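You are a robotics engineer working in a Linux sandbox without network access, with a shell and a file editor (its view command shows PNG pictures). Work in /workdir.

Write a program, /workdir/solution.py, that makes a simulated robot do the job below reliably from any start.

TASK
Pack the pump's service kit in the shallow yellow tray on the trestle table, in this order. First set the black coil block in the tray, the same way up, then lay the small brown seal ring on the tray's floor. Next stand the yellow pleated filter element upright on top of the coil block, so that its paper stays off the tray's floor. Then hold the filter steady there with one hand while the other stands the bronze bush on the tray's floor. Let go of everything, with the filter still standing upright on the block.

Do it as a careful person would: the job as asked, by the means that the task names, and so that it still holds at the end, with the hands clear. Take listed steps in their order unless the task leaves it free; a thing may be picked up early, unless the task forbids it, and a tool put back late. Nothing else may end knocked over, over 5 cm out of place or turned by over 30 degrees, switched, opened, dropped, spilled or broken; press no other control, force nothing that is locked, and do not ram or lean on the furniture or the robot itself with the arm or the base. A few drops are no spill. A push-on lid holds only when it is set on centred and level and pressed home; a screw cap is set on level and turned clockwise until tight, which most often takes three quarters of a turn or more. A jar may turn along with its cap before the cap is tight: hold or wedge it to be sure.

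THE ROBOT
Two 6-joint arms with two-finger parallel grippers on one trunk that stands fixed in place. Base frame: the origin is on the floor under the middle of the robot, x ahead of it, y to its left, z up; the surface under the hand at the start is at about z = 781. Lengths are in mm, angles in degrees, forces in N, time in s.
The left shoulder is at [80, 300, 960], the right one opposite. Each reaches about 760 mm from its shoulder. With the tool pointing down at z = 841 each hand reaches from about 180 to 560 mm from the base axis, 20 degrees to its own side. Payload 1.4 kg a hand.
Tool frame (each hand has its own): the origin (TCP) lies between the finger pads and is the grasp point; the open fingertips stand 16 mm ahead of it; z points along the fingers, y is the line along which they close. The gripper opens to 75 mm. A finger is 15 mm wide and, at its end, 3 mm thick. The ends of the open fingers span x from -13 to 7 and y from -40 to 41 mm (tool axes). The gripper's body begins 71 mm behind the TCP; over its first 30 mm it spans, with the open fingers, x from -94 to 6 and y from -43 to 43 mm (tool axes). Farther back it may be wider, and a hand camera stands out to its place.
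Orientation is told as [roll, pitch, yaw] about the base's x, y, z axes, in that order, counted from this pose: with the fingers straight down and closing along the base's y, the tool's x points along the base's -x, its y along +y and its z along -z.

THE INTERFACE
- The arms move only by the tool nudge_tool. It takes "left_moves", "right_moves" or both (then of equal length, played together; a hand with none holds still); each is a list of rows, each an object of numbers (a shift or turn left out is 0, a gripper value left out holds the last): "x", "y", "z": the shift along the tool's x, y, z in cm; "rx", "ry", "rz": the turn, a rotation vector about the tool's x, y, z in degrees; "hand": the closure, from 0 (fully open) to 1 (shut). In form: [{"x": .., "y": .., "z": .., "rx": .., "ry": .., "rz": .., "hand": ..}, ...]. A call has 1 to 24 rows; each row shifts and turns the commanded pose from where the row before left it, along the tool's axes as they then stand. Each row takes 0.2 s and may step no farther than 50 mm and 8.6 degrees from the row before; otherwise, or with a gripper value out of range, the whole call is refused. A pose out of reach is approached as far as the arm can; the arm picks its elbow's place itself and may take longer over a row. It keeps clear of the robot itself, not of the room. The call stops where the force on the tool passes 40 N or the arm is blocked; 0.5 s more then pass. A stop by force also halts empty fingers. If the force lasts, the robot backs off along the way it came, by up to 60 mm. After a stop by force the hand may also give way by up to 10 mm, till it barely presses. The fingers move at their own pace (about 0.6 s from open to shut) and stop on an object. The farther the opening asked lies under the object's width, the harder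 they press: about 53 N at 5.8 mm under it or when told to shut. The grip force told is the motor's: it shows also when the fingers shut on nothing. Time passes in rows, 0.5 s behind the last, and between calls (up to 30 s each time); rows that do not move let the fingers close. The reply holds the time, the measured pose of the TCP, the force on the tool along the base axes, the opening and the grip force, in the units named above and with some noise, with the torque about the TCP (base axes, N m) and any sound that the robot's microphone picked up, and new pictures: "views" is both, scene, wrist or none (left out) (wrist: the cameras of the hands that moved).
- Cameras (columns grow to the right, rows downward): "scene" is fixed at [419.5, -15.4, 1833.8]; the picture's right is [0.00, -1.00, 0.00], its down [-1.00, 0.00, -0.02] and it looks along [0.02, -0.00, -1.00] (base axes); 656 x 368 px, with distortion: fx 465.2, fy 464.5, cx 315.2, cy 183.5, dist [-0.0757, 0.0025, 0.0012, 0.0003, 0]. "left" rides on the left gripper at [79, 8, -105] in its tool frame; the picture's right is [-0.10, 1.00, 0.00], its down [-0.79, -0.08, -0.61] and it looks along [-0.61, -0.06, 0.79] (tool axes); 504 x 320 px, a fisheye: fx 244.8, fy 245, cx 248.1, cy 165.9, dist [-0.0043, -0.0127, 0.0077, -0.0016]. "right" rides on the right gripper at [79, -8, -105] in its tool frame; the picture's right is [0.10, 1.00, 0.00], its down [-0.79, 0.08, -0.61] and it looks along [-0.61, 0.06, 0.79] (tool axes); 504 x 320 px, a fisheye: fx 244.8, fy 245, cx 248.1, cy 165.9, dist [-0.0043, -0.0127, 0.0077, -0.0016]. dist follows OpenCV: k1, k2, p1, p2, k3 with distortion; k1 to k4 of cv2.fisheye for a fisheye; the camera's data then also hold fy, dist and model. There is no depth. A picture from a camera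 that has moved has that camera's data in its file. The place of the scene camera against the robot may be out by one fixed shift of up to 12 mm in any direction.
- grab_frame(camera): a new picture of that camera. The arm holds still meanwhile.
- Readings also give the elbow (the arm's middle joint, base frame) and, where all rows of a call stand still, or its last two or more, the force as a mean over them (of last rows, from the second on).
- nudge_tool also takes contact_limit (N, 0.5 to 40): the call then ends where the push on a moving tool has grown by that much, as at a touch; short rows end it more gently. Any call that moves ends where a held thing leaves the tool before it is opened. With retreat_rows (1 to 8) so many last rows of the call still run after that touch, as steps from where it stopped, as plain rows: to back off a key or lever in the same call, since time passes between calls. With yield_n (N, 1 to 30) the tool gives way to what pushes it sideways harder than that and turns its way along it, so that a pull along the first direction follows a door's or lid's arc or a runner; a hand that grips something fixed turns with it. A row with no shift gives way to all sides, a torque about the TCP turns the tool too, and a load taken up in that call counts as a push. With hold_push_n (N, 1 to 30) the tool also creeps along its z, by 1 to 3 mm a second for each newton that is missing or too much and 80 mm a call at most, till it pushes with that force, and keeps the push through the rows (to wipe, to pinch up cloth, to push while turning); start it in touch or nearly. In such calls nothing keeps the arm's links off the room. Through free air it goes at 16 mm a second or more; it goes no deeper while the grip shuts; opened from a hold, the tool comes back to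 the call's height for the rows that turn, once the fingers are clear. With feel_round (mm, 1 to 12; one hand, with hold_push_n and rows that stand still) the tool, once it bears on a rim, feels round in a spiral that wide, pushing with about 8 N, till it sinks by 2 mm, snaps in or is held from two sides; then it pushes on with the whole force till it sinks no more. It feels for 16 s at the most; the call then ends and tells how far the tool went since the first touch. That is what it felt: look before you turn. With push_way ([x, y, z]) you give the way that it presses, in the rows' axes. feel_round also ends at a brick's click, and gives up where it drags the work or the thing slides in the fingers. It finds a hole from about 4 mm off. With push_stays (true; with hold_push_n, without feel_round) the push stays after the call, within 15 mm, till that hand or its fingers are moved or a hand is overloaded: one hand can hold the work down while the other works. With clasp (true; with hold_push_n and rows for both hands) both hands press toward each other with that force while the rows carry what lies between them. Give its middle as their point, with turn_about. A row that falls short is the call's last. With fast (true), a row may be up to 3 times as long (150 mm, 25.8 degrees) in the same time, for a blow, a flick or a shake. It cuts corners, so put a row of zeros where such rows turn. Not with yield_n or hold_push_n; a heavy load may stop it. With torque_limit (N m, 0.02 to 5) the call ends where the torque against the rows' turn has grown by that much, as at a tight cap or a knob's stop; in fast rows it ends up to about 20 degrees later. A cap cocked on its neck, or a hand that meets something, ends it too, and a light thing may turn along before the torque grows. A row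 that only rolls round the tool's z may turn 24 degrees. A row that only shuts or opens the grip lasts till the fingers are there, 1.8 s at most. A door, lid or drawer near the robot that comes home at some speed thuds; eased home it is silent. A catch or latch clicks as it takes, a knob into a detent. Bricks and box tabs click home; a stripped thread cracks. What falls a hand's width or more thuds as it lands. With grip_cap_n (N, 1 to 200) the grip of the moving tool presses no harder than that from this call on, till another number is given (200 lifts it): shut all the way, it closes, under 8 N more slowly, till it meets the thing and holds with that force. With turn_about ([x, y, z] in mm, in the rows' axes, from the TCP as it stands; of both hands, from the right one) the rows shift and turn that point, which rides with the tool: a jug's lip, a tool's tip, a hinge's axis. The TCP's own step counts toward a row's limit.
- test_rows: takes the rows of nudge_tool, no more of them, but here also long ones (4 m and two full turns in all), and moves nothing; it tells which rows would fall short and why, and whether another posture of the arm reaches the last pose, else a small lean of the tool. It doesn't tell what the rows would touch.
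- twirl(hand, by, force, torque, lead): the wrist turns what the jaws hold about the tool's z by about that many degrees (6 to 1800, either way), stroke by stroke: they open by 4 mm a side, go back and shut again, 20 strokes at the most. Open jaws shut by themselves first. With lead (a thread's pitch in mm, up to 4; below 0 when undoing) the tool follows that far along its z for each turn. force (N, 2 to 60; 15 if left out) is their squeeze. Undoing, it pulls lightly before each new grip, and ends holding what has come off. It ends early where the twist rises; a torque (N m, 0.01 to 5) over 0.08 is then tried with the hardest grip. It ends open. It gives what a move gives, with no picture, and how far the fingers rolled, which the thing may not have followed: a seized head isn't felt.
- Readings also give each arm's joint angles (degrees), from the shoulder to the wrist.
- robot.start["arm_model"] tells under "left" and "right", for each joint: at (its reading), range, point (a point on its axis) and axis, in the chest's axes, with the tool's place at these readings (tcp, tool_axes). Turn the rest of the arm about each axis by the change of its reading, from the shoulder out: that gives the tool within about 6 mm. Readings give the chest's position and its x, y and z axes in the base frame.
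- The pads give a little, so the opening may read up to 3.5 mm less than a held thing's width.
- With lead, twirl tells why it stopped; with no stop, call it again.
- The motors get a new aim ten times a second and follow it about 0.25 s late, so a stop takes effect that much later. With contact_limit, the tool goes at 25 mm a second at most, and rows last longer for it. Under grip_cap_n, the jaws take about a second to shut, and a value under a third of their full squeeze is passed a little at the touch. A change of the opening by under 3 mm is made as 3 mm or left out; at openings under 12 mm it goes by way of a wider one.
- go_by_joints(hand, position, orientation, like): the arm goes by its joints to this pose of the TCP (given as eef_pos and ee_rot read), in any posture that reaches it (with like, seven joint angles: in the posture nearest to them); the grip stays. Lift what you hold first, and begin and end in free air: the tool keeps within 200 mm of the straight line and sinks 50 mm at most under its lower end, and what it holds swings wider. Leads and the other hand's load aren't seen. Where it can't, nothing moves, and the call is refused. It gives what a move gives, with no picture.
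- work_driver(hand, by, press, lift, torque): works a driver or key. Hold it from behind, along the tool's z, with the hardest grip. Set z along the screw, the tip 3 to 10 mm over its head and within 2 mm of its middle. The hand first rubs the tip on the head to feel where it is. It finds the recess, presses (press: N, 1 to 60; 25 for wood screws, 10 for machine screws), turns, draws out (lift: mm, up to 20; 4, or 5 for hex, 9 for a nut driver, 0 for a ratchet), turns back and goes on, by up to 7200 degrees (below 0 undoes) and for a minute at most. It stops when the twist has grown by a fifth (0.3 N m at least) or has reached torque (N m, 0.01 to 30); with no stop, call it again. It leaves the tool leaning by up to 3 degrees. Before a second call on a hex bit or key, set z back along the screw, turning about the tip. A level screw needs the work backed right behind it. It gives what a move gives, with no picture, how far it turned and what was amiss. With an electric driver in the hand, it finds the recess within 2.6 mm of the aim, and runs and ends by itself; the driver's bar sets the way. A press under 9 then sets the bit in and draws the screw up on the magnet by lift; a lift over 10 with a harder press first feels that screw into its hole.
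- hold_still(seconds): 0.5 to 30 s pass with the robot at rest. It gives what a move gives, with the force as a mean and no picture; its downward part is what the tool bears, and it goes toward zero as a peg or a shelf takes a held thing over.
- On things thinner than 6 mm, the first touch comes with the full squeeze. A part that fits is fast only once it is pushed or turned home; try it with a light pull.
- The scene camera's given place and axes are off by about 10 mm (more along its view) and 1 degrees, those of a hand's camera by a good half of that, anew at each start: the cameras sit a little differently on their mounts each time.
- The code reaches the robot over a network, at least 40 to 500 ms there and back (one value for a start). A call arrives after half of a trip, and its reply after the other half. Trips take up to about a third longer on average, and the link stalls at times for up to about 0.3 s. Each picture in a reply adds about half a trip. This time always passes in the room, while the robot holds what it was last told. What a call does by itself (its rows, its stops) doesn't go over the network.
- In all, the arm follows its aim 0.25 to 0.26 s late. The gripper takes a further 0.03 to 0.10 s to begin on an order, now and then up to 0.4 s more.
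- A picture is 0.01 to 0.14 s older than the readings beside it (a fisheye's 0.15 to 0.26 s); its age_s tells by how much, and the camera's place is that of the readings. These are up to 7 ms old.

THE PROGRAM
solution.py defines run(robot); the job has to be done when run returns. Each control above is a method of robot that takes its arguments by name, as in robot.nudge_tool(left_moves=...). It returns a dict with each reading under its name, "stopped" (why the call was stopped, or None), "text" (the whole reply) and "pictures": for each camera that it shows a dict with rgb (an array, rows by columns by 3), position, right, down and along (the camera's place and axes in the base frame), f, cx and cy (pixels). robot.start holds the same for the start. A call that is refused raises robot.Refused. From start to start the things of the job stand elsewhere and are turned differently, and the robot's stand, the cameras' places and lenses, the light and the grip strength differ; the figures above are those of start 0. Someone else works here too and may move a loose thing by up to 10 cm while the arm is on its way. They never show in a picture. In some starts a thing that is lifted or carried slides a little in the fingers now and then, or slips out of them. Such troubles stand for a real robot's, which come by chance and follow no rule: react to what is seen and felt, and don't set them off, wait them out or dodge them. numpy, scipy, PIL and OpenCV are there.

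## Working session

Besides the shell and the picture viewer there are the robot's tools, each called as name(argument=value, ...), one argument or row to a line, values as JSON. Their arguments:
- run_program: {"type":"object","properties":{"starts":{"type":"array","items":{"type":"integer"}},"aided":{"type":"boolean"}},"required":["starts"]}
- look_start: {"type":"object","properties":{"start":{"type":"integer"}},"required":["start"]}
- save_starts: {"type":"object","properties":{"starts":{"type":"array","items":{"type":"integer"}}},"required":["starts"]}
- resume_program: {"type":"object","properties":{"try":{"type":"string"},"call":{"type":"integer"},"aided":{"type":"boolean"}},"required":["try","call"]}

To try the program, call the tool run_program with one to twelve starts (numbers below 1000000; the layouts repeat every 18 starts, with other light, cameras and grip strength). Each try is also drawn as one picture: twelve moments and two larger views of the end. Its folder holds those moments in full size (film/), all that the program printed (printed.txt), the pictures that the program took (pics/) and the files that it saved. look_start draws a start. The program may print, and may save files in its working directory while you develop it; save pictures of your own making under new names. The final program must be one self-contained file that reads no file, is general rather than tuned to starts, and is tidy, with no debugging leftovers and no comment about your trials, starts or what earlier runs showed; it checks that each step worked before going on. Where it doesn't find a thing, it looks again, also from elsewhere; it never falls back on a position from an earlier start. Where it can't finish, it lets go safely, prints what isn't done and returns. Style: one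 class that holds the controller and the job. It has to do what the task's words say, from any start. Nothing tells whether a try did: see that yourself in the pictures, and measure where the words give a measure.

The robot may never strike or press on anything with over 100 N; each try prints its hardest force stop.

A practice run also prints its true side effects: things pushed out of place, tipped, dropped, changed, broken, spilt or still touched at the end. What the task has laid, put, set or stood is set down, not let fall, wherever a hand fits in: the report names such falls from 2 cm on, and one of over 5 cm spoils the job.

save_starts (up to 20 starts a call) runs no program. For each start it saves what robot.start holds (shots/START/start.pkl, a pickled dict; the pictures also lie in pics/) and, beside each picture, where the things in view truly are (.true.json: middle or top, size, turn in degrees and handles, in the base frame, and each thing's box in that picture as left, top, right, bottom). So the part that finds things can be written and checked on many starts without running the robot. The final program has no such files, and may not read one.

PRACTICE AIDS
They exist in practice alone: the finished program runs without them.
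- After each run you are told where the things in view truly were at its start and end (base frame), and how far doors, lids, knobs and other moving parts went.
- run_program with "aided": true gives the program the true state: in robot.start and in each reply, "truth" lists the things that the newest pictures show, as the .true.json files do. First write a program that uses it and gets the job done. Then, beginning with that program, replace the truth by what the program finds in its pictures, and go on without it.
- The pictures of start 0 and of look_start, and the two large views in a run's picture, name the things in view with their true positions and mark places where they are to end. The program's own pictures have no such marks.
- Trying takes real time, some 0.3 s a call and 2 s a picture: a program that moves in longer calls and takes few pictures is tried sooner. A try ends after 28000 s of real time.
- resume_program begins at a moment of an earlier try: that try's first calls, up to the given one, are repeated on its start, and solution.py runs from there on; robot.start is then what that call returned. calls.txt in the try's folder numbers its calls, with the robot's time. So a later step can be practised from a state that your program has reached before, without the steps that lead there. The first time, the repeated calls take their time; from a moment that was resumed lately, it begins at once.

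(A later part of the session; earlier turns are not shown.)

```bash
cd /workdir/runs; cat > ../src/brief.sh <<'E'
grep -E "^(PLAN|PRINT|GRASP|Traceback|  gripped|  down)|STOP|REFUSED|in hand|out of reach" $1/out.txt | cut -c1-190
E
bash ../src/brief.sh 006_start0 | head -90
```

```text
PLAN coil block right  (4.3s)
GRASP right coil block
  gripped at [510.2  35.7 820.7  36.9  29.8] TCP in part [ 1.4  0.  39.5]
      in hand: change [-0.   0.1  0.3] [ 0.1 -0.1 -0.2] err[ 7.5  3.4 -2. ] yaw0.3 tilt 0.7
      in hand: change [ 0.   0.1 -0.1] [ 0.1  0.  -0. ] err[ 9.2  6.7 -0.7] yaw-0.3 TILT 1 tilt 0.8
      in hand: change [-0.   0.  -0.1] [-0.  0.  0.] err[10.3  6.   1.8] yaw0.4 TILT 1 tilt 0.1
  down at [593.8   1.4 827.3   1.2  30.5] part [ 652.7 -285.9  787.9] in tray [ 33.8 -39.6   7.1]
PLAN seal ring left relay (1.8s)
GRASP left seal ring
  gripped at [427.3  -7.6 800.2  -0.2  20.2] TCP in part [-4.   0.  19.4]
      in hand: change [-0.  0.  0.] [0. 0. 0.] err[9.1 6.9 0.4] tilt 0.1
      in hand: change [-0.  0.  0.] [0. 0. 0.] err[11.4  5.7 -2.2] tilt 0.1
      in hand: change [-0.  0.  0.] [0. 0. 0.] err[11.3  5.6 -2.3] tilt 0.2
  down at [524.3 -33.3 797.9  -0.4  20.5] part [501.7  10.  778.5] in tray [-106.   262.3   -2.4]
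PLAN seal ring right  (0.7s)
GRASP right seal ring
  gripped at [532.8  35.1 800.1   0.   29.7] TCP in part [-5.8  0.  19.1]
      in hand: change [0. 0. 0.] [-0. -0. -0.] err[9.6 3.2 0. ] tilt 0.2
      in hand: change [0. 0. 0.] [-0. -0. -0.] err[11.9  2.5  1.5] TILT 1 tilt 0.1
      in hand: change [0. 0. 0.] [-0. -0. -0.] err[10.3  5.8 -0.1] tilt 0.2
  down at [464.4   1.3 803.8 -15.2  29.3] part [ 529.9 -290.7  784.7] in tray [-92.  -38.9   3.9]
PLAN filter element right  (0.2s)
GRASP right filter element
  gripped at [658.4  27.3 861.4   0.   50.2] TCP in part [ 0.7  0.  79.6]
      in hand: change [-1.4  0.1  0.7] [ 0.1  0.9 -0. ] err[10.6  6.4  2.3] TILT 2 tilt 2.0
      in hand: change [-0.1  0.1 -0.7] [ 0.1 -0.4 -0. ] err[12.6  4.5  1.6] TILT 1 tilt 0.4
      in hand: change [ 2.5 -0.3  0.6] [-0.2 -1.2 -0. ] err[13.1  7.4  1.6] tilt 1.1
  down at [596.1   1.4 930.4   0.1  51.2] part [ 657.6 -285.5  851.5] in tray [ 36.4 -38.9  70.6]
PLAN bush left  (2.7s)
GRASP right filter element
  gripped at [595.9   1.2 931.2  14.7  43.7] TCP in part [-1.   0.  81.1]
GRASP left bush
  gripped at [585.9 -17.1 812.9   0.1  54.8] TCP in part [-7.4 -0.  32. ]
      in hand: change [ 0.3 -0.   0.7] [-0.1 -1.   0. ] err[9.9 7.  0.5] TILT 1 tilt 0.3
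PRINT Trying again: the left arm does not get to its pose.
      in hand: change [-1.   0.   0.8] [ 0. -1.  0.] err[8.6 6.2 1.6] TILT 1 tilt 1.0
      in hand: change [ 1.8  0.  -0.8] [ 0.1  0.2 -0. ] err[11.1  4.8  0.5] TILT 2 tilt 0.1
  down at [538.8 -36.  813.1   0.4  54.3] part [502.7 -21.2 781.8] in tray [-107.3  231.8    0.9]
PLAN bush left  (2.4s)
GRASP right filter element
  gripped at [596.1   1.2 929.9  15.   44. ] TCP in part [-0.7  0.  79.9]
GRASP left bush
  gripped at [539.6 -36.1 813.9   0.2  55. ] TCP in part [-6.6 -0.  33. ]
      in hand: change [0.8 0.2 0.6] [ 0.1 -1.4 -0. ] err[11.   4.8  0.6] TILT 1 tilt 0.8
PRINT Trying again: the left hand cannot have the bush there.
      in hand: change [-0.8 -0.1  0.3] [ 0.1 -0.2 -0. ] err[10.1  5.   0.9] TILT 1 tilt 0.3
      in hand: change [-0.6  0.  -0.1] [0.  0.7 0. ] err[9.5 6.8 0.2] TILT 1 tilt 0.5
  down at [541.3 -36.  813.6   0.2  55.1] part [502.6 -22.  781.4] in tray [-107.2  231.     0.4]
PLAN bush left  (2.7s)
GRASP right filter element
  gripped at [595.6   1.3 924.7  14.9  43.6] TCP in part [-0.1  0.  74.6]
GRASP left bush
  gripped at [537.6 -36.1 811.7  -0.2  54.7] TCP in part [-9.9  0.  30.8]
      in hand: change [0.1 0.  0. ] [-0.  -1.3 -0. ] err[10.6  5.3  0.1] tilt 0.9
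PRINT Trying again: the left hand cannot have the bush there.
      in hand: change [-0.3 -0.  -0.1] [ 0.1  0.3 -0. ] err[10.3  6.3  0.6] TILT 1 tilt 0.1
      in hand: change [ 0.1  0.  -0. ] [-0.  0. -0.] err[ 9.6  6.2 -0.3] TILT 1 tilt 0.3
  down at [536.3 -36.  812.5  -0.1  54.4] part [501.5 -21.3 781.6] in tray [-107.9  231.8    0.5]
PLAN bush left  (2.6s)
GRASP right filter element
  gripped at [595.2   1.4 927.7  14.7  43.7] TCP in part [-0.6  0.  77.6]
GRASP left bush
PRINT Trying again: the left arm does not get to its pose.
PLAN bush left  (2.8s)
GRASP right filter element
  gripped at [594.9   1.5 929.   15.   43.8] TCP in part [ 0.7  0.  78.9]
GRASP left bush
  gripped at [539.1 -36.  814.1  -0.2  54.9] TCP in part [-7.4  0.  33.4]
      in hand: change [-0.9  0.   1.2] [ 0.1 -0.9  0. ] err[9.7 5.8 0.7] tilt 0.5
PRINT Trying again: the left hand cannot have the bush there.
      in hand: change [-0.1 -0.   0.2] [ 0.1 -0.6 -0. ] err[8.5 6.  0.7] TILT 1 tilt 0.4
      in hand: change [ 0.3  0.  -0.2] [ 0.   0.2 -0. ] err[ 9.4  6.2 -0.2] TILT 1 tilt 0.2
  down at [540.4 -36.1 813.9   0.   54.5] part [502.1 -21.9 781.7] in tray [-106.9  231.1    0.5]
PLAN bush left  (2.2s)
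GRASP right filter element
  gripped at [594.5   1.5 929.1  14.9  44. ] TCP in part [ 0.4  0.  78.9]
GRASP left bush
  gripped at [539.7 -36.1 814.   -0.1  55.1] TCP in part [-7.5  0.  33.1]
      in hand: change [-0.8  0.   0.4] [ 0.  -0.7  0. ] err[8.5 5.  0.3] TILT 1 tilt 0.4
      in hand: change [-2.1  0.   0.1] [-0.  -0.7 -0. ] err[8.9 4.6 1.4] TILT 1 tilt 0.7
PRINT Trying again: the left arm does not get to its pose.
      in hand: change [ 4.1  0.1 -0.1] [ 0.1 -2.8  0. ] err[9.2 6.1 0.1] TILT 1 tilt 3.1
      in hand: change [-2.6 -0.2  0.8] [-0.4  2.   0. ] err[7.1 5.3 1.8] TILT 4 tilt 2.0
  down at [525.8 -33.3 815.   -0.1  54. ] part [504.1   8.5 782.8] in tray [-103.1  261.3    1.5]
PLAN bush right relay (2.4s)
GRASP right bush
  gripped at [540.1  34.7 809.2   0.1  20.5] TCP in part [-1.2 -0.  28.3]
      in hand: change [-0.2  0.2  0.6] [ 0.1 -1.3  0. ] err[8.4 5.7 0.6] TILT 1 tilt 0.7
      in hand: change [ 0.4  0.1 -0.2] [ 0.2 -0.2  0. ] err[ 9.1  3.3 -0.3] TILT 1 tilt 0.3
      in hand: change [-0.4  0.1  0.2] [0.1 0.2 0. ] err[9.  4.6 0.3] TILT 1 tilt 0.2
```

```bash
cd /workdir/runs; bash ../src/brief.sh 006_start4; echo; bash ../src/brief.sh 006_start7
```

```text
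PLAN coil block left  (6.7s)
GRASP left coil block
PRINT Trying again: the coil block has moved.
PLAN coil block left  (1.5s)
GRASP left coil block
  gripped at [498.2 -22.8 822.3  50.5  30.3] TCP in part [ 1.3  0.  40.7]
      in hand: change [-0.9 -0.   0.8] [-0.1 -0.3  0.1] err[ 3.9 -0.3  0.1] yaw0.6 TILT 1 tilt 1.3
      in hand: change [ 0.8 -0.4 -0.3] [-0.2 -1.3  0.2] err[ 5.2 -0.1  0.1] yaw0.8 TILT 1 tilt 1.4
      in hand: change [ 0.2 -0.  -0.1] [-0.  0. -0.] err[ 5.4 -2.2 -0.8] yaw0.5 TILT 1 tilt 0.4
  down at [573.4 -51.  827.8  15.2  29.5] part [ 419.  -145.   787.5] in tray [-60.8 -20.8   6.9]
PLAN seal ring left  (1.2s)
GRASP left seal ring
  gripped at [391.1  -8.8 800.1  -0.   30.5] TCP in part [-3.   0.  19.4]
      in hand: change [-0. -0.  0.] [-0.  0.  0.] err[4.  3.8 0.6] tilt 0.1
      in hand: change [-0. -0.  0.] [-0.  0.  0.] err[ 3.7 -0.9  0.6] TILT 1 tilt 0.3
      in hand: change [-0. -0.  0.] [-0.  0.  0.] err[ 6.1 -1.8  0.5] tilt 0.3
  down at [546.9 -42.5 803.1 -45.3  30.2] part [463.5 -72.  783.6] in tray [-3.1 41.7  2.9]
PLAN filter element left  (0.2s)
GRASP left filter element
PRINT Trying again: the left arm does not get to its pose.
PLAN filter element left  (0.3s)
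GRASP left filter element
  gripped at [632.7 -19.4 862.3   0.1  50. ] TCP in part [ 1.1  0.  80.6]
      in hand: change [-2.9 -0.1  0.7] [ 0.1 -0.2 -0. ] err[4.7 1.3 1.4] TILT 1 tilt 0.5
    #156 t363 l 7 rows [660.1  83.6 972. ] F [-6.3  2.1 -1.8] op 39.4 0.0  STOP stopped in row 5 (left hand): the held thing left the tool; the commanded pose is now the measured one
PRINT Trying again: the filter element has left the fingers.
PLAN filter element left  (0.3s)
GRASP left filter element
  gripped at [644.7 -20.2 859.7   0.4  54.8] TCP in part [ 0.7  0.  78.3]
      in hand: change [-1.3  0.1  1.7] [0.  2.3 0. ] err[6.4 0.  2.6] tilt 2.7
      in hand: change [-1.8 -0.3  0.6] [-0.1  1.2  0. ] err[ 7.2 -3.3  6.9] TILT 2 tilt 1.5
      in hand: change [-0.1 -0.   0.1] [-0.1  0.1  0. ] err[ 7.3 -3.5  7.3] TILT 3 tilt 0.2
  down at [571.6 -51.1 934.4   0.1  60. ] part [ 421.  -147.3  858.5] in tray [-57.1 -25.9  77.8]
PLAN bush left  (7.5s)
GRASP right filter element
  gripped at [390.2  23.  929.2   0.   29.9] TCP in part [-0.8 -0.  78.3]
GRASP left bush
  gripped at [629.2  -5.  804.7  -0.   43.9] TCP in part [-4.3 -0.  24.5]
      in hand: change [ 1.7  0.  -0.3] [ 0.   0.9 -0. ] err[7.8 3.1 0.3] tilt 1.0
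      in hand: change [-2.8 -0.1 -8.6] [-0.   8.1  0. ] err[ 5.4 -5.4 -4.3] tilt 8.5
      in hand: change [0. 0. 0.] [-0.  0. -0.] err[ 9.6 -3.7 -2.8] TILT 9 tilt 0.2
  down at [620.2 -36.9 819.3 -30.3  53.8] part [559.7 -80.1 787. ] in tray [90.3 17.1  6.6]
PRINT The kit is packed.

PLAN coil block right  (6.9s)
GRASP right coil block
  gripped at [491.3  50.6 820.5 -35.8  20.1] TCP in part [ 0.2 -0.  39.4]
      in hand: change [-0.8  0.2  0.8] [-0.1 -0.3 -0.1] err[ 3.1 -3.9 -1.5] yaw-0.4 TILT 1 tilt 1.0
      in hand: change [-0.  -0.1 -0.2] [-0.1  0.1 -0.1] err[ 2.3 -5.  -1.4] yaw-0.5 TILT 1 tilt 0.3
      in hand: change [0.1 0.  0.3] [-0.1 -0.2  0.1] err[ 5.7 -5.3  1.9] yaw-0.4 TILT 1 tilt 0.2
  down at [516.4  10.5 827.3 -11.3  20.8] part [ 567.3 -205.5  788.8] in tray [-64.6  39.7   8. ]
PLAN seal ring left relay (3.4s)
GRASP left seal ring
  gripped at [439.5  -9.3 799.7   0.   10.4] TCP in part [-0.5 -0.  19.2]
      in hand: change [-0. -0.  0.] [0. 0. 0.] err[5.  1.7 0.4] TILT 1 tilt 0.4
      in hand: change [-0. -0.  0.] [0. 0. 0.] err[ 2.  -0.5  1.1] tilt 0.0
      in hand: change [-0. -0.  0.] [0. 0. 0.] err[ 1.6  0.7 -0.2] tilt 0.0
  down at [393.2 -35.7 800.    0.2  10.3] part [379.6  70.2 780.8] in tray [ 123.9 -232.4   -0.1]
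PLAN seal ring right  (3.3s)
GRASP right seal ring
  gripped at [488.1  49.  799.5  -0.3  20.6] TCP in part [-0.5  0.  18.8]
      in hand: change [ 0. -0.  0.] [ 0.  0. -0.] err[2.4 1.  0.1] TILT 1 tilt 0.6
      in hand: change [ 0. -0.  0.] [ 0.  0. -0.] err[ 5.6 -3.2  1. ] TILT 1 tilt 0.5
      in hand: change [ 0. -0.  0.] [ 0.  0. -0.] err[ 3.3 -2.8  2.1] tilt 0.6
  down at [399.8  17.4 805.1 -30.7  20.4] part [ 441.8 -180.3  786.3] in tray [60.5 20.1  5.7]
PLAN filter element right  (0.3s)
GRASP right filter element
  gripped at [530.2  34.2 860.6   0.3  29.6] TCP in part [-1.9 -0.  78.5]
      in hand: change [-2.6 -0.1  1.3] [0.  1.7 0. ] err[ 5.6 -1.6  3.6] TILT 1 tilt 2.2
      in hand: change [ 2.3 -0.3 -3. ] [0.2 1.8 0. ] err[ 8.3 -2.2  0.3] TILT 2 tilt 2.0
      in hand: change [0. 0. 0.] [ 0.1 -0.1  0. ] err[ 8.8 -3.3 -0. ] TILT 4 tilt 0.5
  down at [509.7  10.8 930.6   0.1  33.6] part [ 567.9 -203.9  850.7] in tray [-65.1  42.4  69.9]
PLAN bush left  (10.2s)
GRASP right filter element
  gripped at [518.7  10.8 929.4  29.8  37.9] TCP in part [ 1.8 -0.  79.2]
GRASP left bush
PRINT Trying again: the bush has moved.
PLAN bush left  (4.4s)
GRASP right filter element
  gripped at [516.4  10.8 929.4  44.6  37.5] TCP in part [ 0.4 -0.  78.9]
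GRASP left bush
  gripped at [601.8 -17.9 806.6  -0.1  29.9] TCP in part [-2.2  0.  25.9]
      in hand: change [-0.5 -0.3 -1.3] [0.2 2.8 0. ] err[ 6.  -0.3 -0.9] tilt 3.1
      in hand: change [ 4.1 -0.4 -3.4] [ 0.1 -6.3  0. ] err[ 0.5 -4.4 -0.1] TILT 4 tilt 6.1
      in hand: change [-0.1 -0.1  0.1] [ 0.1 -0.8  0. ] err[ 0.7 -6.5 -0.6] TILT 2 tilt 0.7
  down at [550.5 -49.7 816.1 -45.   26.5] part [ 415.  -123.5  785.1] in tray [ 88.9 -37.8   4.1]
PRINT The kit is packed.
```

```bash
cd /workdir; ls; ls runs; cat src/c_job.py
```

```text
dev
m0.png
m1.png
m2.png
pics
runs
shots
solution.py
src
start0
002_start0
002_start7
003_start13
003_start15
003_start2
003_start9
004_start13
004_start15
004_start2
004_start9
005_start7
006_start0
006_start2
006_start4
006_start7
# ---------------------------------------------------------------- the job

STEPS = [(BLOCK, 'the coil block is not set in the tray'),
         (RING, 'the seal ring is not laid in the tray'),
         (FILTER, 'the filter is not stood on the coil block'),
         (BUSH, 'the bush is not stood in the tray with the filter held')]
TILTS = 0, 10, 20, 30, 38, 44, 50, 55, 60, 67, 74, 82
SPOTS = list(product(range(-90, 91, 30), range(-40, 41, 20)))    # on the tray's floor
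YAWS = 0, 20, 45, 70, 90, 110, 135, 160
STANDOFF, HOVER = 70, 25
ROW_KEYS = 'x', 'y', 'z', 'rx', 'ry', 'rz'
SEEN, FOUND = 0.3, 0.38            # scores that confirm a part where it is expected, and elsewhere


class KitPacker:
    """The controller and the job. A step that goes wrong raises RuntimeError and is planned anew."""

    def __init__(self, robot):
        self.robot = robot
        self.reading = dict(robot.start)
        self.doubt = np.r_[SCENE_DOUBT, ARM_DOUBT, ARM_DOUBT]
        self.prior = np.zeros(len(self.doubt))
        self.state = self.prior.copy()
        self.covariance = np.diag(self.doubt ** 2)
        self.sightings = []
        self.things = {}                         # name -> where in the state its place lies
        self.held = dict.fromkeys(SIDE)          # hand -> the part it grips
        self.keep_out = [(solid([box((-150, 170), (-400, 400), (600, 965))], 500), np.eye(4))]
        self.free_table = self.holder = None
        self.efforts, self.tried = {}, {}
        self.play = {hand: self.extend(np.zeros(6), PLAY) for hand in SIDE}
        self.aim = {hand: self.joints(hand) for hand in SIDE}      # the joint angles last commanded
        self.finished = 0

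    # ------------------------------------------------------------ where things truly are

    def motor_pose(self, hand):
        rotation = Rotation.from_euler('xyz', self.reading[hand + '_ee_rot'], degrees=True).as_matrix()
        return frame(rotation @ np.diag([-1, 1, -1]), self.reading[hand + '_eef_pos'])

    def load(self, hand):
        held = self.held[hand]
        return SHAPES[held.name].mass if held and held.lifted else 0

    def joints(self, hand):
        return joints_for(hand, self.motor_pose(hand))

    def posture(self, hand, joints=None):
        joints = self.joints(hand) if joints is None else joints
        return Record(joints=joints, torques=weight_torques(hand, joints, self.load(hand)), play=self.play[hand])

    @staticmethod
    def base(hand, state):
        return shoulder(hand) @ twist(state[SLOTS[hand][9:15]]) @ inv(shoulder(hand))

    @staticmethod
    def lens(hand, state):
        return mount(hand) @ twist(state[SLOTS[hand][15:]])

    @staticmethod
    def joint_errors(hand, posture, state):
        errors = state[SLOTS[hand]]
        return errors[:6] + np.r_[0, (SAG + errors[6:9]) * posture.torques, 0, 0] + state[posture.play]

    def true_tool(self, hand, posture, state):
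        return self.base(hand, state) @ links(hand, posture.joints + self.joint_errors(hand, posture, state))[-1]

    def tool(self, hand):
        return self.true_tool(hand, self.posture(hand), self.state)

    def eye(self, shot, state):
        if shot.camera == 'scene':
            return shot.nominal @ twist(state[SLOTS['scene']])
        return self.true_tool(shot.camera, shot.posture, state) @ self.lens(shot.camera, state)

    @staticmethod
    def place_of(thing, state):
        x, y, z, yaw = state[thing.slots]
        return shift(x, y, z) @ turn('z', yaw) @ thing.attitude

    def pose(self, name):
        if name not in self.things:
            raise RuntimeError(f'the {name} is not found')
        return self.place_of(self.things[name], self.state)

    def in_camera(self, shot, thing, state):
        """The pose in the camera of a part or, without one, of the camera's own fingers."""
        if thing is None:
            return inv(self.lens(shot.camera, state))
        return inv(self.eye(shot, state)) @ self.place_of(thing, state)

    def sensitivity(self, shot, thing):
        """That pose, the slots of the state it depends on, and how it twists with them."""
        slots = np.r_[shot.slots, thing.slots] if thing else SLOTS[shot.camera][15:]
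        pose, columns = self.in_camera(shot, thing, self.state), []
        for slot in slots:
            state = self.state.copy()
            state[slot] += 1e-4
            columns.append(between(pose, self.in_camera(shot, thing, state)) / 1e-4)
        return pose, slots, np.transpose(columns)

    def extend(self, values, doubts):
        """Adds unknowns to the state and returns their slots."""
        count = len(self.state)
        self.state, self.prior = np.r_[self.state, values], np.r_[self.prior, values]
        self.doubt = np.r_[self.doubt, doubts]
        self.covariance = np.pad(self.covariance, (0, len(values))) + np.diag(np.r_[np.zeros(count), doubts] ** 2)
        return np.arange(count, len(self.state))

    def locate(self, name, pose, doubt, attitude=np.eye(4)):
        """Starts a new estimate for a part that has come to rest near this pose."""
        pose = pose @ inv(attitude)
        slots = self.extend([*pose[:2, 3], self.support(name, pose), yaw_of(pose)], [doubt, doubt, 0.5, doubt])
        self.things[name] = Record(slots=slots, attitude=attitude, seen=False)

    def lies_over(self, name, pose, half_size):
        return name in self.things and (np.abs((inv(self.pose(name)) @ pose)[:2, 3]) < half_size).all()

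    def support(self, name, pose):
        """The height of the surface that bears a part at about this pose."""
        height = TABLE + TRAY_FLOOR * (name != TRAY and self.lies_over(TRAY, pose, TRAY_INSIDE))
        if name not in (TRAY, BLOCK) and self.lies_over(BLOCK, pose, (65, 30)) and pose[2, 3] > height + 30:
            height += 65
        return height

    def record(self, shot, thing, fit):
        """Adds a sighting and solves again for the whole state; outliers lose their weight."""
        root = np.linalg.cholesky(inv(fit.covariance)).T
        newest = Record(shot=shot, thing=thing, pose=fit.pose, offset=fit.offset, root=root)
        self.sightings.append(newest)
        for sweep in range(3):
            _, newest.slots, newest.slope = self.sensitivity(shot, thing)
            information = np.diag(self.doubt ** -2.0)
            pull = information @ (self.prior - self.state)
            for seen in self.sightings:
                misfit = seen.root @ (seen.offset - between(seen.pose, self.in_camera(seen.shot, seen.thing, self.state)))
                weight = 1 if seen is newest and sweep == 0 else 1 / (1 + misfit @ misfit / 12)
                slope = seen.root @ seen.slope
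                information[np.ix_(seen.slots, seen.slots)] += weight * slope.T @ slope
                pull[seen.slots] += weight * slope.T @ misfit
            self.covariance = inv(information)
            self.state = self.state + self.covariance @ pull

    def gap(self, hand):
        return max(1, round(self.reading[hand + '_opening']))

    def carried(self):
        return [held.name for held in self.held.values() if held and held.lifted]

    def standing(self, but=None):
        """The bodies and poses of the parts at rest."""
        return [(BODIES[name], self.pose(name)) for name in self.things if name != but and name not in self.carried()]

    def bodies(self, hand):
        return arm_bodies(hand, self.gap(hand), self.tool(hand))

    # ------------------------------------------------------------ looking

    def screens(self, shot, name):
        """All that may hide a part from a camera, in the camera's axes."""
        bodies = self.standing(but=name)
        for hand, held in self.held.items():
            tool = self.tool(hand)
            bodies += [(gripper(hand, self.gap(hand), False), tool)] if hand == shot.camera else self.bodies(hand)
            if held and held.lifted and held.name != name:
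                bodies.append((BODIES[held.name], tool @ held.grip))
        back = inv(self.eye(shot, self.state))
        return [(body, back @ pose) for body, pose in bodies]

    def look(self, camera, *wanted):
        """Takes a picture, learns from it, follows parts that have moved, and tells which it shows."""
        reply = self.robot.grab_frame(camera=camera)
        self.reading.update(reply)
        view = read_picture(camera, reply['pictures'][camera])
        if camera == 'scene':
            nominal = frame(np.transpose([view.right, view.down, view.along]), view.position)
            shot = Record(camera=camera, slots=SLOTS[camera], nominal=nominal)
        else:
            shot = Record(camera=camera, slots=np.r_[SLOTS[camera], self.play[camera]], posture=self.posture(camera))
            self.look_at_hand(view, shot)
        seen, pending = set(), [name for name in self.things if name not in self.carried()]
        while True:
            fits = {name: self.expect(view, shot, name) for name in pending}
            confirmed = [name for name, fit in fits.items() if fit and fit.score > SEEN and fit.in_place]
            if not confirmed:
                break
            name = max(confirmed, key=lambda name: fits[name].score)
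            if name not in wanted or not self.follow(view, shot, name, fits[name].score + 0.08):
                self.record(shot, self.things[name], fits[name])
            seen.add(name)
            pending.remove(name)
        for name in (TRAY, FILTER, BLOCK, RING, BUSH):
            if name not in seen and name not in self.carried():
                gone = self.in_plain_view(view, shot, name)
                if (gone or name in wanted) and self.follow(view, shot, name, FOUND):
                    seen.add(name)
                elif gone:
                    self.things[name].seen = False
        for name in seen:
            self.things[name].seen = True
        return seen

    def look_at_hand(self, view, shot):
        """Finds how a carried part sits in the fingers or, from open fingers, how the camera sits on the hand."""
        hand, held = shot.camera, self.held[shot.camera]
        if held and held.lifted and held.name != RING:
            shape, lens = SHAPES[held.name], self.lens(hand, self.state)
            spread = np.diag([4, 0.7, 5, 0.01, 0.08, 0.01])
            spread[0, 4] = -inv(held.grip)[2, 3] * spread[4, 4]
            fit = match(view, shape, inv(lens) @ held.grip, spread, self.screens(shot, held.name))
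            if fit and fit.score > SEEN:
                held.grip = lens @ fit.pose
        elif not held and self.gap(hand) > 50 and sum(s.thing is None and s.shot.camera == hand for s in self.sightings) < 4:
            pose, slots, slope = self.sensitivity(shot, None)
            fit = match(view, finger_edges(self.reading[hand + '_opening']), pose, slope * self.doubt[slots], [])
            if fit and fit.score > FOUND:
                self.record(shot, None, fit)

    def expect(self, view, shot, name):
        """Fits a part where it is expected, and tells whether the fit agrees with that place."""
        pose, slots, slope = self.sensitivity(shot, self.things[name])
        covariance = slope @ self.covariance[np.ix_(slots, slots)] @ slope.T
        spread = np.linalg.cholesky(covariance + np.diag([2.5, 2.5, 1, 0.005, 0.005, 0.015]) ** 2)
        fit = match(view, SHAPES[name], pose, spread, self.screens(shot, name))
        if fit:
            surprise = between(pose, fit.pose) + fit.offset
            fit.in_place = surprise @ inv(covariance + fit.covariance) @ surprise < 25
        return fit

    def in_plain_view(self, view, shot, name):
        """Whether a known part could not have been overlooked."""
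        if name not in self.things:
            return False
        pose, slots, slope = self.sensitivity(shot, self.things[name])
        sure = np.trace(slope[:3] @ self.covariance[np.ix_(slots, slots)] @ slope[:3].T) < 6 ** 2
        edge = outline(view, SHAPES[name], pose, self.screens(shot, name))
        return sure and edge and edge.share > 0.7 and (shot.camera == 'scene' or norm(pose[:3, 3]) < 400)

    def guesses(self, view, shot, name):
        """Poses from which to search for a part, and how far to search round each."""
        eye = self.eye(shot, self.state)
        if name == TRAY:
            poses, spread = tray_guesses(view, eye), [8, 8, 4, 0.01, 0.01, 0.04]
        elif name == BLOCK:
            poses, spread = block_guesses(view, eye), [3, 3, 4, 0.01, 0.01, 0.04]
        else:
            poses = [shift(x, y, TABLE) for x, y in product(*(np.arange(*ends, 50) for ends in WORK_AREA))]
            spread = [11, 11, 2, 0.01, 0.01, 0.01]
            if name == FILTER and BLOCK in self.things:
                poses.append(self.pose(BLOCK) @ shift(z=65))
        if shot.camera != 'scene':
            poses = [pose for pose in poses if norm(pose[:3, 3] - eye[:3, 3]) < 520]
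        if name in self.things:
            poses = [pose for pose in poses + [self.pose(name)] if apart(pose, self.pose(name)) < 150]
        return [shift(z=self.support(name, pose) - pose[2, 3]) @ pose for pose in poses], np.diag(spread)

    def follow(self, view, shot, name, least):
        """Searches a picture for a part and, if it scores at least this much, takes it to be there."""
        eye, screens, shape = self.eye(shot, self.state), self.screens(shot, name), SHAPES[name]
        poses, spread = self.guesses(view, shot, name)
        scans = sorted((scan(view, shape, inv(eye) @ pose, spread, screens) for pose in poses), key=lambda s: -s[0])
        fits = [match(view, shape, pose, np.diag([3, 3, 4, 0.015, 0.015, 0.03]), screens) for _, pose in scans[:6]]
        others = [] if name == TRAY else self.standing(but=name)
        fits = [fit for fit in fits if fit and fit.score > least and fit.share > 0.4
                and clearance(apply(eye @ fit.pose, np.vstack([shape.corners, shape.middle])), others) > -6]
        if not fits:
            return False
        fit = max(fits, key=lambda fit: fit.score)
        self.locate(name, eye @ fit.pose, 40)
        self.record(shot, self.things[name], fit)
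        return True

    def survey(self, hand, bearing, *wanted):
        """Looks over the table along a bearing from three sides, until the wanted parts are all seen."""
        missing = set(wanted)
        for reach, aside, heading, tilt in ((370, 0, 0, 8), (450, -12, 35, 24), (450, 12, -35, 24)):
            self.travel(hand, from_polar(hand, (reach, bearing + aside, 985, heading, tilt)))
            missing -= self.look(hand, *missing)
            if wanted and not missing:
                break
        self.park(hand)

    def missing(self):
        """Forgets the parts that were not seen where they should be, and names all that are not known."""
< truncated lines 311-483 >
...VER) @ tools, shift(z=55) @ tools], 2)
        margins = self.margins(hand, ways)
        margins[:, :, -1] += 6
        margins = margins.min(2)
        opening = self.clear_opening(name)
        behind_fingers = gripper(hand, opening).corners[gripper(hand, opening).corners[:, 2] < -60]
        room = apply(tools, behind_fingers)[..., 2].min(-1) - TABLE - TRAY_FLOOR / 2
        possible = (margins.min(-1) > 0) & (room > 3)
        if possible.any():
            room[possible] = np.minimum(room[possible], clearance(hand_points(hand, opening, ways[possible]), obstacles).min(-1))
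        costs = (1.5 * (np.maximum(0, 1 - margins / 25) ** 2).sum(-1) + 2.5 * np.maximum(0, 1.25 - room / 20) ** 2
                 + (np.arccos(-tools[..., 2, 2].clip(-1, 1)) / 1.2) ** 2 + 0.3 * (1 - margins[..., 5] / 112) ** 2
                 + (np.arange(len(grips)) >= len(TILTS))[:, None])
        costs[~possible | (room < 3)] = np.inf
        return costs.min(1), spun[costs.argmin(1)]

    def is_free(self, name, pose, room):
        others = self.standing(but=name)
        return clearance(apply(pose, BODIES[name].points), others + self.keep_out) > room

    def effort(self, hand, name, spot):
        """The cost of having a hand on a part at a spot of the empty tray; the filter stands at the block's height."""
        key = hand, name, spot, self.things[TRAY].slots[0]
        if key not in self.efforts:
            pose = self.on_floor(spot) @ shift(z=65 * (name == FILTER))
            obstacles = [(BODIES[TRAY], self.pose(TRAY))] + self.keep_out
            self.efforts[key] = self.holds(hand, name, pose, self.grips(name), obstacles)[0].min()
        return self.efforts[key]

    def on_floor(self, spot):
        return self.pose(TRAY) @ shift(*spot, TRAY_FLOOR)

    def outlook(self, block, ring=None):
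        """The cost of the steps that follow, with the block and perhaps the ring at these poses."""
        holder, helper = self.holder, OTHER[self.holder]
        under = min(SPOTS, key=lambda spot: apart(self.on_floor(spot), block))
        rings, bushes = [], []
        for spot in SPOTS:
            pose = self.on_floor(spot)
            room = clearance(pose[None, :3, 3] + (0, 0, 20), [(BODIES[BLOCK], block)], 90.0)
            if room > 40:
                crowding = ((90 - room) / 35) ** 2
                gaps = np.array([beside_arm(holder, block, pose), beside_arm(helper, pose, block)])
                hindrance = ((np.maximum(0, (130, 170) - gaps) / 45) ** 2).sum()
                hindrance += max(0, 70 - SIDE[holder] * (block - pose)[1, 3]) / 15
                rings.append((pose, crowding + min(self.effort(hand, RING, spot) for hand in SIDE)))
                bushes.append((pose, crowding + hindrance + 2 * self.effort(helper, BUSH, spot)))
        pairs = product(rings if ring is None else [(ring, 0)], bushes)
        return self.effort(holder, FILTER, under) + min((a + b for (p, a), (q, b) in pairs if apart(p, q) > 65), default=np.inf)

    def goals(self, name):
        """The poses at which a part may end, each with what it costs the later steps."""
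        if name == FILTER:
            return [(0, self.pose(BLOCK) @ shift(z=65))]
        poses = [self.on_floor(spot) @ turn('z', yaw) for spot in SPOTS for yaw in (YAWS if name == BLOCK else [0])]
        poses = [pose for pose in poses if self.is_free(name, pose, 12)]
        if name == BLOCK:
            costs = [self.outlook(pose) for pose in poses]
        elif name == RING:
            costs = [self.outlook(self.pose(BLOCK), pose) for pose in poses]
        else:
            costs = np.zeros(len(poses))
        return sorted(zip(np.minimum(costs, 50), poses), key=lambda goal: goal[0])[:35]

    def relay_spots(self, name):
        """Free places on the table, near both arms, where one hand can leave a part for the other."""
        spots = [shift(x, y, TABLE) for x, y in product(*(np.arange(*ends, 30) for ends in WORK_AREA))
                 if (self.free_table @ (x, y, 1)).max() < 0]
        spots = [spot for spot in spots if not self.lies_over(TRAY, spot, TRAY_INSIDE) and self.is_free(RING if name == BLOCK else name, spot, 35)]
        spots = sorted(spots, key=lambda spot: max(apart(spot, shoulder(hand)) for hand in SIDE))[:14]
        if name == BLOCK:
            spots = [spot @ turn('z', yaw) for spot in spots for yaw in range(0, 180, 30)]
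        return [spot for spot in spots if self.is_free(name, spot, 20)]

    def steadying(self, hand, tool):
        """The best hold on the standing filter while this hand brings the bush to a pose: cost, grip and pose."""
        lifted = to_polar(hand, shift(z=70) @ tool)
        way = [from_polar(hand, np.r_[reach, bearing, lifted[2:]])
               for reach, bearing in np.linspace(lifted[:2], to_polar(hand, self.pose(BUSH))[:2], 4)]
        obstacles = self.standing(but=FILTER) + self.keep_out
        for pose in way + [shift(z=-70) @ way[-1], tool, tool @ shift(z=-STANDOFF), way[0] @ shift(z=-STANDOFF)]:
            obstacles += arm_bodies(hand, self.clear_opening(BUSH), pose)[1:]
        grips = self.grips(FILTER)
        costs, poses = self.holds(OTHER[hand], FILTER, self.pose(FILTER), grips, obstacles)
        return Record(cost=costs.min(), grip=grips[costs.argmin()], pose=poses[costs.argmin()])

    def endings(self, hand, name):
        """For each grip, the best way for a hand to set a part down for good: cost, and how the filter is steadied."""
        grips, goals = self.grips(name), self.goals(name)
        if not goals:
            raise RuntimeError(f'the tray has no room for the {name}')
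        obstacles = self.standing(but=name) + self.keep_out
        costs, poses = map(np.array, zip(*(self.holds(hand, name, goal, grips, obstacles) for _, goal in goals)))
        costs += np.array([cost for cost, _ in goals])[:, None]
        holds = [None] * len(goals)
        if name == BUSH:
            for rank, i in enumerate(np.argsort(costs.min(1))):
                if rank < 8 and np.isfinite(costs[i].min()):
                    holds[i] = self.steadying(hand, poses[i, costs[i].argmin()] @ inv(grips[costs[i].argmin()]))
                costs[i] += holds[i].cost if holds[i] else np.inf
        return costs.min(0), [holds[i] for i in costs.argmin(0)]

    def plan(self, name):
        """The next carry of a part: straight to a goal, or to a place from where it gets there better."""
        grips, obstacles, extra = self.grips(name), self.standing(but=name) + self.keep_out, SHAPES[name].relay_cost
        picks = {hand: self.holds(hand, name, self.pose(name), grips, obstacles)[0]
                 + self.tried.setdefault((hand, name), np.zeros(len(grips))) for hand in SIDE}
        ends = {hand: self.endings(hand, name) for hand in SIDE if name != BUSH or hand != self.holder}
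        options = [(picks[hand] + costs, hand, None) for hand, (costs, _) in ends.items()]
        if min(costs.min() for costs, _, _ in options) > min(costs.min() for costs, _ in ends.values()) + extra:
            for spot in self.relay_spots(name):
                there = {hand: self.holds(hand, name, spot, grips, obstacles)[0] for hand in SIDE}
                onward = min((there[hand] + costs).min() for hand, (costs, _) in ends.items())
                options += [(picks[hand] + there[hand] + onward + extra, hand, spot) for hand in SIDE]
        costs, hand, relay = min(options, key=lambda option: option[0].min())
        if np.isinf(costs.min()):
            raise RuntimeError(f'no hand can take the {name} to its place')
        self.tried[hand, name] += 0.1 + 0.3 * (costs == costs.min())
        steadying = None if relay is not None else ends[hand][1][costs.argmin()]
        return Record(hand=hand, grip=grips[costs.argmin()], relay=relay, steadying=steadying)

    def best_goal(self, hand, name, grip, goals):
        """Of these goals, the pose at which this grip sets the part down best."""
        obstacles, best, chosen = self.obstacles(hand, but=name), np.inf, None
        for cost, goal in goals:
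            (effort,), (spun,) = self.holds(hand, name, goal, [grip], obstacles)
            if cost + effort < best:
                best, chosen = cost + effort, spun
        if chosen is None:
            raise RuntimeError(f'the {hand} hand cannot have the {name} there')
        return chosen

    # ------------------------------------------------------------ handling

    def grasp(self, hand, name, grip, pose=None):
        """Comes up to a part along the fingers, looking and correcting on the way, and grips it."""
        if pose is None:
            pose = self.best_goal(hand, name, grip, [(0, self.pose(name))])
        self.open_to(hand, self.clear_opening(name))
        self.travel(hand, pose @ inv(grip) @ shift(z=-STANDOFF))
        for back, within in ((STANDOFF, 5), (STANDOFF / 2, 2), (0, 1.5)):
            self.settle(hand, pose @ inv(grip) @ shift(z=-back), within)
            if name not in self.look(hand, name):
                self.things[name].seen = False
                raise RuntimeError(f'the {name} is not where it was')
            planned, pose = pose, aligned(name, self.pose(name), pose)
            if distance(planned, pose) > 15:
                raise RuntimeError(f'the {name} has moved')
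            self.settle(hand, pose @ inv(grip) @ shift(z=-back), within)
        self.nudge(hand, [{'hand': 1}, {}, {}, {}], grip_cap_n=SHAPES[name].squeeze)
        if not self.has_in_fingers(hand, name):
            self.open_to(hand, 75)
            raise RuntimeError(f'the fingers did not close on the {name}')
        grip = inv(self.tool(hand)) @ pose
        grip[1, 3] -= (grip @ shift(z=inv(grip)[2, 3]))[1, 3]
        self.held[hand] = Record(name=name, grip=grip, lifted=False)

    def set_down(self, hand, goals):
        """Carries the held part to the best of its goals, which are asked for anew after each look, and lowers it."""
        held = self.held[hand]
        for _ in range(4):
            goal = self.best_goal(hand, held.name, held.grip, goals())
            self.travel(hand, shift(z=HOVER) @ goal @ inv(held.grip))
            self.look('scene')
            for height, within in ((HOVER, 3), (10, 1.2)):
                self.settle(hand, shift(z=height) @ goal @ inv(held.grip), within)
                self.look(hand)
                spots = [aligned(held.name, spot, goal) for _, spot in goals()]
                planned, goal = goal, min(spots, key=lambda spot: distance(goal, spot), default=None)
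                if goal is None or distance(planned, goal) > 10:
                    break
                self.settle(hand, shift(z=height) @ goal @ inv(held.grip), within)
            else:
                return self.lower(hand, goal @ inv(held.grip))
        raise RuntimeError(f'the place for the {held.name} keeps moving')

    def lower(self, hand, tool):
        """Goes down through a pose until the held part bears on something, and gives its weight over to that."""
        for depth in (4, 9, 14):
            self.move(hand, [shift(z=-depth) @ tool], pace=3)
            if self.tool(hand)[2, 3] > tool[2, 3] - depth + 2.5:
                break
        held = self.held[hand]
        self.locate(held.name, self.tool(hand) @ held.grip, 3)
        held.lifted = False
        self.relax(hand)

    def let_go(self, hand):
        """Opens the fingers, draws them back along their length and looks at what they have left."""
        name, self.held[hand] = self.held[hand].name, None
        self.open_to(hand, self.clear_opening(name))
        self.move(hand, [self.tool(hand) @ shift(z=-STANDOFF)])
        self.look(hand, name)

    def in_place(self, name):
        if name not in self.things or self.pose(name)[2, 2] < 0.9:
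            return False
        pose = self.pose(name)
        if name == FILTER:
            return self.lies_over(BLOCK, pose, (20, 12)) and pose[2, 3] > TABLE + 50
        return self.lies_over(TRAY, pose, TRAY_INSIDE) and pose[2, 3] < TABLE + 20

    def advance(self):
        """Makes one carry toward the first step that is not yet done."""
        name = STEPS[self.finished][0]
        leg = self.plan(name)
        hand = leg.hand
        if leg.steadying:
            self.grasp(self.holder, FILTER, leg.steadying.grip, leg.steadying.pose)
            self.relax(self.holder)
        self.grasp(hand, name, leg.grip)
        tool = self.tool(hand)
        self.held[hand].lifted = True
        self.relax(hand)
        self.move(hand, [shift(z=HOVER) @ tool], pace=6)
        self.look(hand)
        self.set_down(hand, lambda: self.goals(name) if leg.relay is None else [(0, leg.relay)])
        self.let_go(hand)
        if leg.steadying:
            self.park(hand)
            if not self.has_in_fingers(self.holder, FILTER):
                raise RuntimeError('the filter was not held to the end')
            self.let_go(self.holder)
        self.finished += leg.relay is None

    def clear_hands(self):
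        """Sets down whatever is carried, lets go of everything and backs away."""
        for hand in sorted(SIDE, key=lambda hand: hand == self.holder):
            held = self.held[hand]
            if held and held.lifted:
                self.set_down(hand, lambda: [(0, spot) for spot in self.relay_spots(held.name)])
            if held:
                self.let_go(hand)

    def calibrate(self):
        """Shows the parts to all three cameras, then shares out the table and the hands' roles."""
        for hand in SIDE:
            self.park(hand)
        self.look('scene', *SHAPES)
        parts = [self.pose(name) for name in self.things if name != TRAY]
        middle = np.mean(parts, 0) if parts else shift(500, 0)
        for hand in SIDE:
            self.survey(hand, to_polar(hand, middle)[1])
        self.take_stock()
        tray = self.pose(TRAY)
        outward = -np.sign((inv(tray) @ middle)[1, 3])
        self.keep_out.append((solid([box((-260, 260), (130 * outward, 420 * outward), (0, 120))], 500), tray))
        self.free_table = ConvexHull([self.pose(name)[:2, 3] for name in SHAPES], qhull_options='QJ').equations
        self.holder = 'right' if tray[1, 3] < middle[1, 3] else 'left'

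    def run(self):
        for _ in range(20):
            try:
                self.clear_hands()
                if self.holder is None:
                    self.calibrate()
                else:
                    self.take_stock()
                while not all(self.in_place(name) for name, _ in STEPS[:self.finished]):
                    self.finished -= 1
                if self.finished == len(STEPS):
                    print('The kit is packed.')
                    return
                self.advance()
            except (RuntimeError, self.robot.Refused) as trouble:
                print(f'Trying again: {trouble}.')
        for _, undone in STEPS[self.finished:]:
            print(f'Not done: {undone}.')


def run(robot):
    KitPacker(robot).run()
```

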